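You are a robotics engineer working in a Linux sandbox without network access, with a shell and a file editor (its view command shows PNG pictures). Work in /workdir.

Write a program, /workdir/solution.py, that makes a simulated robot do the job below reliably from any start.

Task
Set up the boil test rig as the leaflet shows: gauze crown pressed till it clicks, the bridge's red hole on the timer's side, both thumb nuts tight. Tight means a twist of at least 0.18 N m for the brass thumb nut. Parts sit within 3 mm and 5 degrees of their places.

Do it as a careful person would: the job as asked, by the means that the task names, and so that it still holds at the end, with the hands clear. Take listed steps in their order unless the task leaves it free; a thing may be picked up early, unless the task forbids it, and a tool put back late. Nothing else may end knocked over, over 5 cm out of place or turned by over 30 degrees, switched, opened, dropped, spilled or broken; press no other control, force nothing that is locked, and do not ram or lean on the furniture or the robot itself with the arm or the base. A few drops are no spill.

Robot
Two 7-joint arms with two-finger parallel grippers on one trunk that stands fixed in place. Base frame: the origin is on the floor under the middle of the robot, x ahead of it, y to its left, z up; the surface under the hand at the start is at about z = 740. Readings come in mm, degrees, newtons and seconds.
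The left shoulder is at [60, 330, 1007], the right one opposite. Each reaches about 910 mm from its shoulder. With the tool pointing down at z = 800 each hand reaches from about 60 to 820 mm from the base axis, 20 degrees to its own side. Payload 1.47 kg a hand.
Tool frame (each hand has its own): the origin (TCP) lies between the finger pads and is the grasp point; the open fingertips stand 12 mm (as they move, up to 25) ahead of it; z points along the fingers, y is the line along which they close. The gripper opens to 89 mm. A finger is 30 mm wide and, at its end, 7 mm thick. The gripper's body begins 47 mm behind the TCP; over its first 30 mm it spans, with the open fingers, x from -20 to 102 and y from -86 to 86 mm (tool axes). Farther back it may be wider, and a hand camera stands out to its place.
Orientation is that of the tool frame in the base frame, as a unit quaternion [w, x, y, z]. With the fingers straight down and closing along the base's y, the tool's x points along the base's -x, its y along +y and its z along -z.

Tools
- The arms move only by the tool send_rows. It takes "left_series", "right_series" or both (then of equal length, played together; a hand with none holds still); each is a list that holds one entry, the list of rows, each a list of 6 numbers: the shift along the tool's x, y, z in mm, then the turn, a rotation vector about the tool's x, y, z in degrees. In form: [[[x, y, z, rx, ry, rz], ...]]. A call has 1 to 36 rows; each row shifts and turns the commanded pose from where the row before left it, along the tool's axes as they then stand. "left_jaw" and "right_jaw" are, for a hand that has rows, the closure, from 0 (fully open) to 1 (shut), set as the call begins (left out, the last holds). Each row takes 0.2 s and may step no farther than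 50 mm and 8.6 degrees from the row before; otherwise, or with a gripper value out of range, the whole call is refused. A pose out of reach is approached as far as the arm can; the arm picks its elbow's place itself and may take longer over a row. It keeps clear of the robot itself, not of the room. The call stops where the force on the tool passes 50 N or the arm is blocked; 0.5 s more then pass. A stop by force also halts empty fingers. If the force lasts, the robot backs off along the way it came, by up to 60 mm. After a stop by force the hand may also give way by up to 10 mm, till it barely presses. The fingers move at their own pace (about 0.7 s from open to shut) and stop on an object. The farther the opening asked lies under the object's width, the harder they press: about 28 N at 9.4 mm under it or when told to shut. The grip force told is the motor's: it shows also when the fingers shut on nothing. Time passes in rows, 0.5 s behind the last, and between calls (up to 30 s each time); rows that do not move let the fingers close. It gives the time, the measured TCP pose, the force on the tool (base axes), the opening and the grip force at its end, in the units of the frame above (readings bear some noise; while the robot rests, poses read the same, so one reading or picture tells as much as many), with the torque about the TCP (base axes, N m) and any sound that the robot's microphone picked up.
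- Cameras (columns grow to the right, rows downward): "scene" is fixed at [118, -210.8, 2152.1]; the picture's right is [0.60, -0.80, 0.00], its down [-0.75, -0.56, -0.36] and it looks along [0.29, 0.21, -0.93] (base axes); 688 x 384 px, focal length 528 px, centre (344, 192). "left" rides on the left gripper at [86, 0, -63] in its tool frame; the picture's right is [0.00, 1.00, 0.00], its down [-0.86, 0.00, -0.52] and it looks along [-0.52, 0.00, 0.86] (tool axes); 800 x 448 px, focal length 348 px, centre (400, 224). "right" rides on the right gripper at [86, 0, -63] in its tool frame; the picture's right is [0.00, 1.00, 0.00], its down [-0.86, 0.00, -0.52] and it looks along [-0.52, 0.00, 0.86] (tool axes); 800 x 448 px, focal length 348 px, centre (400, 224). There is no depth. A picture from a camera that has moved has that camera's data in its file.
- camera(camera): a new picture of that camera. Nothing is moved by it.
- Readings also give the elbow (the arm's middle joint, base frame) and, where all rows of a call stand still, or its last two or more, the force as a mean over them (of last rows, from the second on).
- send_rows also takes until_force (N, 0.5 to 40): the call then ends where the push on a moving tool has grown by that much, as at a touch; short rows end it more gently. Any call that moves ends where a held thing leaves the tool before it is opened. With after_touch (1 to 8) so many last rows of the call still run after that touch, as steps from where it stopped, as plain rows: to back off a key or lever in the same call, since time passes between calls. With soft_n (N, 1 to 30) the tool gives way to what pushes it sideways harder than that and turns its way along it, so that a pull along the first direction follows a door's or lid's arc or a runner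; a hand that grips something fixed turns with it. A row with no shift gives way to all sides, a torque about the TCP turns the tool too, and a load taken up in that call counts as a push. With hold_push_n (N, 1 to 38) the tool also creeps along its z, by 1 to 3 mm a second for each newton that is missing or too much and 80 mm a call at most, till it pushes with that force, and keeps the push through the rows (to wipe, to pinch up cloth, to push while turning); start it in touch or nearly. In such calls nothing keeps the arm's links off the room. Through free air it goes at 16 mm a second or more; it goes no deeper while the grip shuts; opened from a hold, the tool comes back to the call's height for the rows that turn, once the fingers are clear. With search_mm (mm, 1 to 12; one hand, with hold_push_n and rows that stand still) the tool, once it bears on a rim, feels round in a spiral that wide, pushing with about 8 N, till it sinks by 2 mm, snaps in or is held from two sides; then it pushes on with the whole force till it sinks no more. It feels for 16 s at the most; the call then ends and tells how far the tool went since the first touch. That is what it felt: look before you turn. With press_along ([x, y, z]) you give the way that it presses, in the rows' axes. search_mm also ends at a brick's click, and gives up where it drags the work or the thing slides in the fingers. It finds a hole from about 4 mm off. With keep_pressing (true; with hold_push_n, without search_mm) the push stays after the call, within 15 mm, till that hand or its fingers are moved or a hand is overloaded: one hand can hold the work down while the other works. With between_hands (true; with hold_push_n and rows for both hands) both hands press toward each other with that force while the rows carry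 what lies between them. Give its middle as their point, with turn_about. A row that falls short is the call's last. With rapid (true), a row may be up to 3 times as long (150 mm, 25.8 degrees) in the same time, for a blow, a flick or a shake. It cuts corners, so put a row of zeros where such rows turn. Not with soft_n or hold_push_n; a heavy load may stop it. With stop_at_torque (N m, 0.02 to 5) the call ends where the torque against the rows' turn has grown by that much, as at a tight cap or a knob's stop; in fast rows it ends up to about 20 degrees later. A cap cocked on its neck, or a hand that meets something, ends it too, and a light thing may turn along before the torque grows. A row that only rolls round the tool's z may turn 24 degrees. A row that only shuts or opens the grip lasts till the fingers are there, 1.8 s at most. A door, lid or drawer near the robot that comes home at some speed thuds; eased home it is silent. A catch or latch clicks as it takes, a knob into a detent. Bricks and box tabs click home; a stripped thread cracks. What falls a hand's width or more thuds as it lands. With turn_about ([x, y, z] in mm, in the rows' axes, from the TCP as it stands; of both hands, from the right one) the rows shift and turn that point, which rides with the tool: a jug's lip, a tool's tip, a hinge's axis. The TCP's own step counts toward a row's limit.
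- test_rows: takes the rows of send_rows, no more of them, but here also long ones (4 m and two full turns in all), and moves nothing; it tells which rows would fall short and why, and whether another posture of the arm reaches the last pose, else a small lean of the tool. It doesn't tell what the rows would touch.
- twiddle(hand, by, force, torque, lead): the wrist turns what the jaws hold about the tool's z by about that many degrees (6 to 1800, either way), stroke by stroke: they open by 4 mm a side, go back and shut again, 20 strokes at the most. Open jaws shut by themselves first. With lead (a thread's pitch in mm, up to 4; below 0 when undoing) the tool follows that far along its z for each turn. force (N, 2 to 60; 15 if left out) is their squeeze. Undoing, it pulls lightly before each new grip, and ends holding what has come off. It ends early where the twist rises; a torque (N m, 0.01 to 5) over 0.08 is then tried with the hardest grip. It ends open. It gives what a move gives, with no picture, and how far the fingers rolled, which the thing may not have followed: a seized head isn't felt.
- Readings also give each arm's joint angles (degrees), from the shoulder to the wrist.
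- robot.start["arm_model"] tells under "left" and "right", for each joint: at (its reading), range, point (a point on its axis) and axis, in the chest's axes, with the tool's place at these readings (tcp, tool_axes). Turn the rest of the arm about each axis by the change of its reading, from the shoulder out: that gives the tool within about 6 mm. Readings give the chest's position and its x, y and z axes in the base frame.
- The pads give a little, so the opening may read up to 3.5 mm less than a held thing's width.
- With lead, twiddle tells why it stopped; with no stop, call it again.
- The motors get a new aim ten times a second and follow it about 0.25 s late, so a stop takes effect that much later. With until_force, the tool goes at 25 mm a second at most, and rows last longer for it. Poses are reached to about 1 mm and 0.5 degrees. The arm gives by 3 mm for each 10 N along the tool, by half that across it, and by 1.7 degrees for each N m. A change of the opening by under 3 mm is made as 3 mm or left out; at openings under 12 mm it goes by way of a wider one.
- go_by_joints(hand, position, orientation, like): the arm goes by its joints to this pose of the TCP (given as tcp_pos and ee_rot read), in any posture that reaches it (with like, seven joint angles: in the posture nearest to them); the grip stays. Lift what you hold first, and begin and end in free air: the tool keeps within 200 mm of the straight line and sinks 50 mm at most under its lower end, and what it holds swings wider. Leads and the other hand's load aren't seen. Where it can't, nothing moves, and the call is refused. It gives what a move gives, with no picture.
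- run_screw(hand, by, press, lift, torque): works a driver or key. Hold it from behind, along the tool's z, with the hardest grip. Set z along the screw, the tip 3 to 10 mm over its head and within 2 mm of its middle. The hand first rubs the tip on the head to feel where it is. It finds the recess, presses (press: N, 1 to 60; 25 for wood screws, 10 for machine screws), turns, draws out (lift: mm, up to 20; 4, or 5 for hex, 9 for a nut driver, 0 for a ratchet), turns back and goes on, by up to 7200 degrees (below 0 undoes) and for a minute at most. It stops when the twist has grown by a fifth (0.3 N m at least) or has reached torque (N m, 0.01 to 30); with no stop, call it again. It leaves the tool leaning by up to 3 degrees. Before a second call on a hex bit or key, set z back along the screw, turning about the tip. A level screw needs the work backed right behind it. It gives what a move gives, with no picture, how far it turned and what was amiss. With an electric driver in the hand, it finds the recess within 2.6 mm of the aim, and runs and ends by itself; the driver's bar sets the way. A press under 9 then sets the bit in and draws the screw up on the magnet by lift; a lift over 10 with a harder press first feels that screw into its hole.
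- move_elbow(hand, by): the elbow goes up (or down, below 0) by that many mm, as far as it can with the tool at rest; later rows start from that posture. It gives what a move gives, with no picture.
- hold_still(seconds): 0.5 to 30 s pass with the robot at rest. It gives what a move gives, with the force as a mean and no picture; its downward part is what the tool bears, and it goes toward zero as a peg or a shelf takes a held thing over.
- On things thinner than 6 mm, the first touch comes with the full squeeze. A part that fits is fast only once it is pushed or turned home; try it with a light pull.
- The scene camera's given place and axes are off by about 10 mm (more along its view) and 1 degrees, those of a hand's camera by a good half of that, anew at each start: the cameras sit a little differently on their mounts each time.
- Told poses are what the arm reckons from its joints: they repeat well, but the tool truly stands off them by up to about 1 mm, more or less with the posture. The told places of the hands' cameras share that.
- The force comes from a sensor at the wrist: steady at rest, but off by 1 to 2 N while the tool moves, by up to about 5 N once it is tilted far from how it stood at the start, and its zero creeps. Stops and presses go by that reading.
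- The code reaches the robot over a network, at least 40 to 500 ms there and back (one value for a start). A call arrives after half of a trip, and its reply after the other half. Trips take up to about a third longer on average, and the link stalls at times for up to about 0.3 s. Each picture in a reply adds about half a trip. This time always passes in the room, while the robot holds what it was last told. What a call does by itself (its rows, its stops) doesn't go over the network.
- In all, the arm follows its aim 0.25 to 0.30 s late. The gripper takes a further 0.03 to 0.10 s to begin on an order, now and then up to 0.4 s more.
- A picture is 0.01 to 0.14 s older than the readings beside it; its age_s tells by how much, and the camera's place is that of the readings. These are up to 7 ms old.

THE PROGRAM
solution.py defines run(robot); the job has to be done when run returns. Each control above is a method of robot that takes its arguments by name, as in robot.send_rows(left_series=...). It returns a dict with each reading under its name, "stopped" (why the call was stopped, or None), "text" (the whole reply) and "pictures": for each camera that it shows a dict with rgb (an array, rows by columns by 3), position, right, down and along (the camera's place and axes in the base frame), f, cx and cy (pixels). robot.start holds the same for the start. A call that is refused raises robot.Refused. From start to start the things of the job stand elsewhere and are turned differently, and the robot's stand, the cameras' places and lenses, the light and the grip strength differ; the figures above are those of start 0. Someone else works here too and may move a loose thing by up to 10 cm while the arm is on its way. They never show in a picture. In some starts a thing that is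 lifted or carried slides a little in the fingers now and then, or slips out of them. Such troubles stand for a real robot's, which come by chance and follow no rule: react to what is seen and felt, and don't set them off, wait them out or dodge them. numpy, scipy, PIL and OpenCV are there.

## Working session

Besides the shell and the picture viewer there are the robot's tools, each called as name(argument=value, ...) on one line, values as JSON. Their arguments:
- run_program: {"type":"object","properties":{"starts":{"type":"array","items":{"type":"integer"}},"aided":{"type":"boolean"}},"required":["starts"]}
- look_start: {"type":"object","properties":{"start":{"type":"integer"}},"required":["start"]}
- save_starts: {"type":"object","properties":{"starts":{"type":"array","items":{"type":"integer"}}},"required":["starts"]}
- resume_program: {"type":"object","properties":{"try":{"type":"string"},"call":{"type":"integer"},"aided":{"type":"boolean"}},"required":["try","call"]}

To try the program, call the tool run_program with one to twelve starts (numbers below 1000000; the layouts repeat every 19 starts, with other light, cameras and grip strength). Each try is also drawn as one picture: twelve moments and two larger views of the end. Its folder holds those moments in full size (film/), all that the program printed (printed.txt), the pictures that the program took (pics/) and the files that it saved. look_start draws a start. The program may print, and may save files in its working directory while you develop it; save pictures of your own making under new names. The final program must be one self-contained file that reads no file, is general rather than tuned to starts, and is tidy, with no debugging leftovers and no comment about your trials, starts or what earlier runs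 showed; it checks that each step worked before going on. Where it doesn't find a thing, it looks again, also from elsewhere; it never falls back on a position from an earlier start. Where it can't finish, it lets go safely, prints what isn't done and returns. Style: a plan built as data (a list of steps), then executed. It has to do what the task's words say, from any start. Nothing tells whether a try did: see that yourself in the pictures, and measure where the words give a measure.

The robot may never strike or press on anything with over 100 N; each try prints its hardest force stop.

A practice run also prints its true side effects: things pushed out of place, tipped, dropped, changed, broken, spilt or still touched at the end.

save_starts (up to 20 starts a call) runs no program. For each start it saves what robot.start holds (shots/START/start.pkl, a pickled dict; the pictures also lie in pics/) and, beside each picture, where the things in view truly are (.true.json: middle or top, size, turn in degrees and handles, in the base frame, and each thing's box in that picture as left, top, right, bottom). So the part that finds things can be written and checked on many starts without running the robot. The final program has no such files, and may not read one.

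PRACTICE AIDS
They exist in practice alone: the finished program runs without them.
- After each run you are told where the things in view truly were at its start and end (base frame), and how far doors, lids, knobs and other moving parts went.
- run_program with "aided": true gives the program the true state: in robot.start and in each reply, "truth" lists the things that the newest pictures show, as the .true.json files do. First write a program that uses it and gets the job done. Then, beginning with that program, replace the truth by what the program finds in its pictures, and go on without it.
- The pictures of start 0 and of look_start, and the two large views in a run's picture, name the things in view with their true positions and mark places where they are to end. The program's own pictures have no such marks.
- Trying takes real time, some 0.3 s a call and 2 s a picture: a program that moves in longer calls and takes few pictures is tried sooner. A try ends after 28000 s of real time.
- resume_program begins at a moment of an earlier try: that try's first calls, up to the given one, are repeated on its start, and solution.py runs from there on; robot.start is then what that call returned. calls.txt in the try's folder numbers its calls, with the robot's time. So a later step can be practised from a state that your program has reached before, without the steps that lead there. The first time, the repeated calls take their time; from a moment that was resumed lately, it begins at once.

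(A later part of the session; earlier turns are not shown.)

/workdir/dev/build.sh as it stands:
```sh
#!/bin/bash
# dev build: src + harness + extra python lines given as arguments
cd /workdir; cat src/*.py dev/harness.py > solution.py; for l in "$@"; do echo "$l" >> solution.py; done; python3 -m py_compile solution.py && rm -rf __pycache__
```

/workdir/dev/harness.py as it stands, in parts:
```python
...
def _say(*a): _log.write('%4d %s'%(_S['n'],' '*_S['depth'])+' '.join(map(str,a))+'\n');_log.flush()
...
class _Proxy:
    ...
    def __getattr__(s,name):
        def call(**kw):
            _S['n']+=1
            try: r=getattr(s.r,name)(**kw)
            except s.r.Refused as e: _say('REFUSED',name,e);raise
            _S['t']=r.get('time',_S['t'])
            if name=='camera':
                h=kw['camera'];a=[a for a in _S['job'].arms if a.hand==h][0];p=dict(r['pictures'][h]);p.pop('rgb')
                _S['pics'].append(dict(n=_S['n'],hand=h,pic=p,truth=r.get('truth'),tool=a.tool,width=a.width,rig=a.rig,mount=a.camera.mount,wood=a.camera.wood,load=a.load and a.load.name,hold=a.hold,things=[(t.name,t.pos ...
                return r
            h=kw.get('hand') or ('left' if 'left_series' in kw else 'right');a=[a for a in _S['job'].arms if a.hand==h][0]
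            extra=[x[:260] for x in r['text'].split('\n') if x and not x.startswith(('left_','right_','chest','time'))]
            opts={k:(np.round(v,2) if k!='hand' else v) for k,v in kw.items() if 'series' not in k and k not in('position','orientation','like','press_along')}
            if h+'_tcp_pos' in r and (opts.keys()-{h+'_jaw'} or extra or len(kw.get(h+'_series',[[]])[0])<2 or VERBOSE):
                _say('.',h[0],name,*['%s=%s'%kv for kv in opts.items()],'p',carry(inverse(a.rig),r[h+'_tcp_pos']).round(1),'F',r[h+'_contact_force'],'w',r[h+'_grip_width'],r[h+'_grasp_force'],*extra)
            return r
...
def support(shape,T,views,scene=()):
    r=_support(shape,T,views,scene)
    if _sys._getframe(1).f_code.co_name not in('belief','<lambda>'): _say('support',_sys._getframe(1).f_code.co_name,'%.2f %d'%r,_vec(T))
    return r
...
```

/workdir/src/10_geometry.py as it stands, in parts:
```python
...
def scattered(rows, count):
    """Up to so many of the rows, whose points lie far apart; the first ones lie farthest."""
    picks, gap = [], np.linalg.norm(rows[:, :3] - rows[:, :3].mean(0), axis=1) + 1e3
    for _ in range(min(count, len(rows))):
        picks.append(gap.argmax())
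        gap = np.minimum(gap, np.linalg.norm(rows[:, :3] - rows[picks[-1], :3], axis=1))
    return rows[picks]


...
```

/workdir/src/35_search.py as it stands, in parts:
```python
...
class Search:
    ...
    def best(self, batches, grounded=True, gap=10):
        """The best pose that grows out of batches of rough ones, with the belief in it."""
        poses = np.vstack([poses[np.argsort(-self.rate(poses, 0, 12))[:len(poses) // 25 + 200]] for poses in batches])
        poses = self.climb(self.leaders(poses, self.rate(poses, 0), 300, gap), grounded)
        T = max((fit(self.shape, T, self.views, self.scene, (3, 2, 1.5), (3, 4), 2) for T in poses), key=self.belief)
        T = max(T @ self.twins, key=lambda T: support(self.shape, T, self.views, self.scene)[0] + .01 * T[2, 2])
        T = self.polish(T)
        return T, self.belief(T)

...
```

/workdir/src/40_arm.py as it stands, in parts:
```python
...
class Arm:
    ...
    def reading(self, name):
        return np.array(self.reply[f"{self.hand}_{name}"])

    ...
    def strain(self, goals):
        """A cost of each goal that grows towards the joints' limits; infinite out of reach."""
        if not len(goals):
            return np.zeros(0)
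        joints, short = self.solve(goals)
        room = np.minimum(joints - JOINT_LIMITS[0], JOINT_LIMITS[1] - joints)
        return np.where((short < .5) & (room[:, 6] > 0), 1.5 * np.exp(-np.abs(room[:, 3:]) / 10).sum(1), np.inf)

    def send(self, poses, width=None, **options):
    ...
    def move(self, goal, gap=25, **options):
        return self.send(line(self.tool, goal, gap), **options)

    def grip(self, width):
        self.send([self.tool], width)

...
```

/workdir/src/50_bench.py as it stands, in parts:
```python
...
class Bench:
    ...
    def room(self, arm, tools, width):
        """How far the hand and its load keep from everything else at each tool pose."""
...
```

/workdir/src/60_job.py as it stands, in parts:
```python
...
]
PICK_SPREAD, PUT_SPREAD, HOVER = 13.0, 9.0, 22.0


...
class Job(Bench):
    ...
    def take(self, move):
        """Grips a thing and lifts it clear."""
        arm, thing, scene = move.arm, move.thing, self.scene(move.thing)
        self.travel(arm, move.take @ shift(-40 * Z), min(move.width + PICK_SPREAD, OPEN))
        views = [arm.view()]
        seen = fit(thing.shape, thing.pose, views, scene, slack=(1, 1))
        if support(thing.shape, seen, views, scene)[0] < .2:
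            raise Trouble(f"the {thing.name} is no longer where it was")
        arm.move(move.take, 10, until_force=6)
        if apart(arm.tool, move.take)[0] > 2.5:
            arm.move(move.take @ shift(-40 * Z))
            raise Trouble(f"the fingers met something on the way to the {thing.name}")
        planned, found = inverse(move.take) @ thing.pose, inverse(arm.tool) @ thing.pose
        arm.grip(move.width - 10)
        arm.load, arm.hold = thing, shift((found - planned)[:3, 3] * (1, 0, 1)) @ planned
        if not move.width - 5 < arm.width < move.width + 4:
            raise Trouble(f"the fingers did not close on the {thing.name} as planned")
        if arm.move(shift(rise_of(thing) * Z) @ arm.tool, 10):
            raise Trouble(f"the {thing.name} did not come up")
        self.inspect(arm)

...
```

View /workdir/runs/010_start7/film.png

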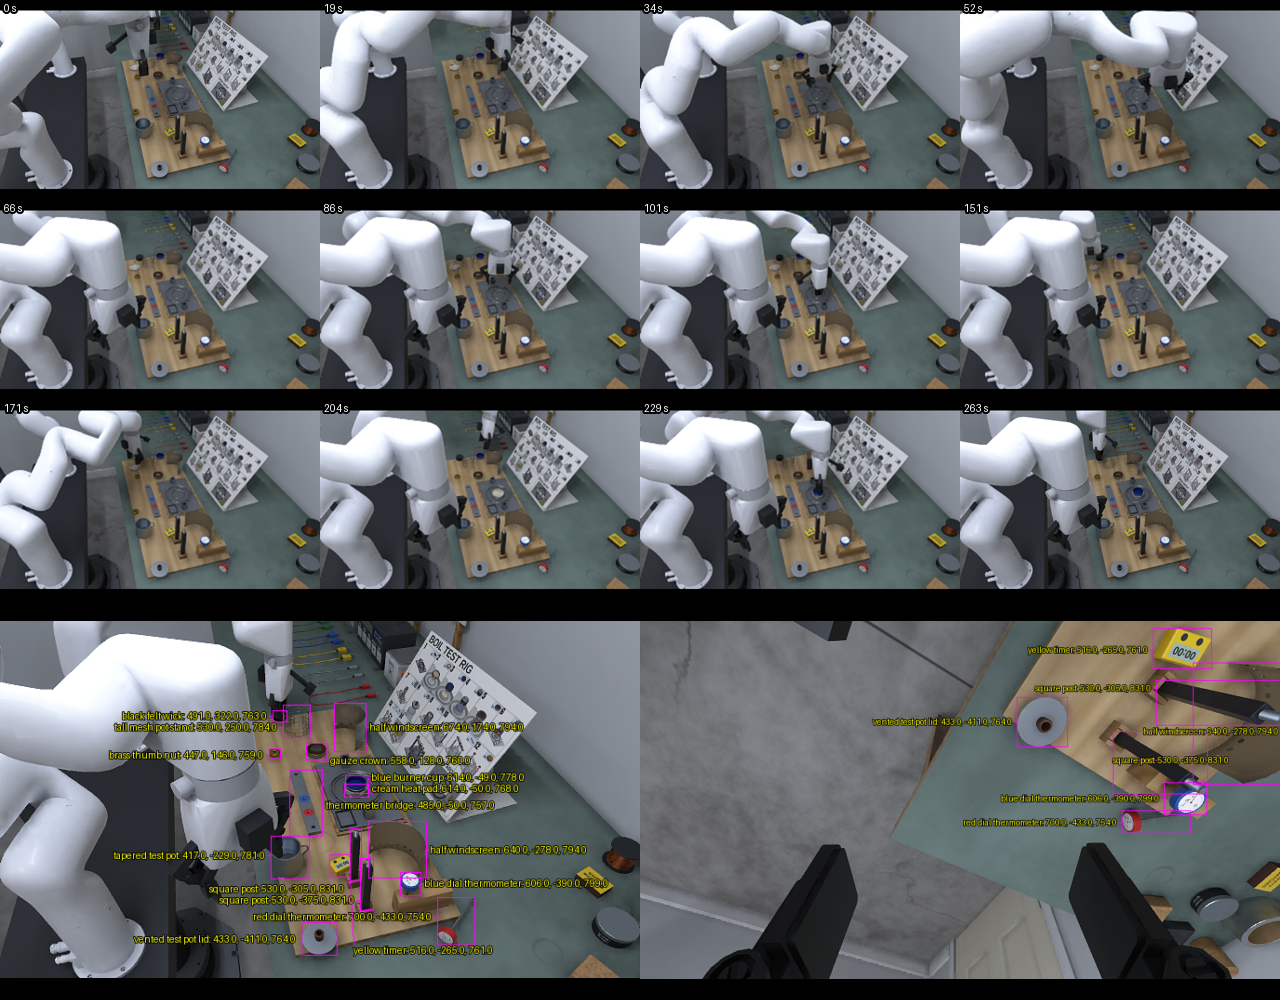

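```bash
cd /workdir && python3 - <<'E'
p='dev/harness.py';s=open(p).read()
s=s.replace("extra=[x[:260] for x in r['text'].split('\\n') if x and not x.startswith(('left_','right_','chest','time'))]",
"extra=[__import__('re').sub(r' \\((left|right) hand\\): the force on the tool changed by as much.*',' TOUCH',x)[:300] for x in r['text'].split('\\n') if x and not x.startswith(('left_','right_','chest','time')) and 'joints allow a turn' not in x]")
s=s.replace("_say('.',h[0],name,","_say('.',h[0],name.replace('send_rows',''),")
open(p,'w').write(s)
p='src/60_job.py';s=open(p).read()
s=s.replace('''        arm.grip(move.width - 10)
''','''        arm.grip(move.width - SQUEEZE.get(thing.name, 10))
''').replace("if not move.width - 5 < arm.width < move.width + 4:","if arm.reading(\"grasp_force\") < 1 or not move.width - 6 < arm.width < move.width + 4:")
s=s.replace("PICK_SPREAD, PUT_SPREAD, HOVER = 13.0, 9.0, 22.0","PICK_SPREAD, PUT_SPREAD, HOVER = 13.0, 9.0, 22.0\nSQUEEZE = {\"wick\": 5.5}    # how far under its width a soft thing is gripped")
open(p,'w').write(s)
p='src/10_geometry.py';s=open(p).read()
s=s.replace("picks, gap = [], np.linalg.norm(rows[:, :3] - rows[:, :3].mean(0), axis=1) + 1e3","picks, gap = [], np.linalg.norm(rows[:, :3] - rows[:, :3].sum(0) / max(len(rows), 1), axis=1) + 1e3")
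open(p,'w').write(s)
p='src/35_search.py';s=open(p).read()
s=s.replace('''        T = max(T @ self.twins, key=lambda T: support(self.shape, T, self.views, self.scene)[0] + .01 * T[2, 2])
''','''        shares, counts = np.array([support(self.shape, U, self.views, self.scene) for U in T @ self.twins]).T
        T = (T @ self.twins)[np.argmax((shares - .2) * (counts + 10) * (1 + .02 * (T @ self.twins)[:, 2, 2]))]
''')
open(p,'w').write(s)
p='src/40_arm.py';s=open(p).read()
s=s.replace('''        return np.where((short < .5) & (room[:, 6] > 0), 1.5 * np.exp(-np.abs(room[:, 3:]) / 10).sum(1), np.inf)
''','''        across = np.maximum(-self.side * (self.rig @ goals)[:, 1, 3], 0)
        costs = 1.5 * np.exp(-np.abs(room[:, 3:]) / 10).sum(1) + (across / 200) ** 2
        return np.where((short < .5) & (room[:, 6] > 0), costs, np.inf)
''').replace("grows towards the joints' limits;","grows towards the joints' limits and the other arm;")
open(p,'w').write(s)
E
dev/build.sh 'RESUME="010_start7/ck2.pkl"'; grep -v Warn /tmp/d0.txt /tmp/d1.txt -h | tail -n 22 | grep "^1[0-9]"
```

```text
(no output)
```

resume_program(try="010_start7", call=112, aided=true)

```text
start 7: the program ran to its end; ended at 1272 s after 355 calls; force stops 0; side effects: none; picture: runs/011_start7/film.png
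truly, at the start (base frame, mm): cream heat pad middle [447.0, 237.0, 758.0], turned -103.0 degrees; blue burner cup middle [614.0, 308.0, 760.0], turned -115.0 degrees; black felt wick middle [491.0, 322.0, 763.0], turned 176.0 degrees; tall mesh pot stand middle [530.0, 250.0, 784.0], turned -90.0 degrees; tapered test pot middle [417.0, -229.0, 781.0], turned -81.0 degrees; vented test pot lid middle [433.0, -411.0, 764.0], turned -74.0 degrees; half windscreen middle [674.0, 174.0, 794.0], turned -76.0 degrees; half windscreen middle [640.0, -278.0, 794.0], turned -56.0 degrees; square post middle [530.0, -305.0, 831.0], turned -90.0 degrees; square post middle [530.0, -375.0, 831.0], turned -90.0 degrees; thermometer bridge middle [485.0, -50.0, 757.0], turned -90.0 degrees; blue dial thermometer middle [606.0, -390.0, 799.0], turned -90.0 degrees; red dial thermometer middle [700.0, -433.0, 754.0], turned -68.0 degrees; yellow timer middle [516.0, -265.0, 761.0], turned -163.0 degrees; gauze crown middle [558.0, 128.0, 760.0], turned -177.0 degrees; brass thumb nut middle [447.0, 146.0, 759.0], turned -108.0 degrees
truly, at the end (base frame, mm): tall mesh pot stand middle [616.0, -51.0, 794.0], turned 91.0 degrees; tapered test pot middle [624.0, -50.0, 847.0], turned -87.0 degrees; vented test pot lid middle [616.0, -50.0, 882.0], turned 70.0 degrees; half windscreen middle [647.0, -50.0, 804.0], turned -90.0 degrees; half windscreen middle [591.0, -55.0, 808.0], turned 92.0 degrees; square post middle [615.0, -145.0, 841.0], turned -90.0 degrees; square post middle [615.0, 45.0, 841.0], turned 180.0 degrees; thermometer bridge middle [616.0, -51.0, 907.0], turned -90.0 degrees; blue dial thermometer middle [589.0, -61.0, 888.0], turned 40.0 degrees; red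 dial thermometer middle [625.0, -198.0, 767.0], turned -5.0 degrees; yellow timer middle [563.0, -141.0, 771.0], turned -90.0 degrees; gauze crown middle [616.0, -50.0, 790.0], turned 145.0 degrees; brass thumb nut middle [615.0, 45.0, 920.0], turned 156.0 degrees; brass thumb nut middle [615.0, -145.0, 920.0], turned -39.0 degrees; boil test project board middle [545.0, -50.0, 771.0], turned -90.0 degrees; test rig base middle [615.0, -50.0, 771.0], turned -90.0 degrees
calls 467 sim 1272 real 1258 cpu 71
```

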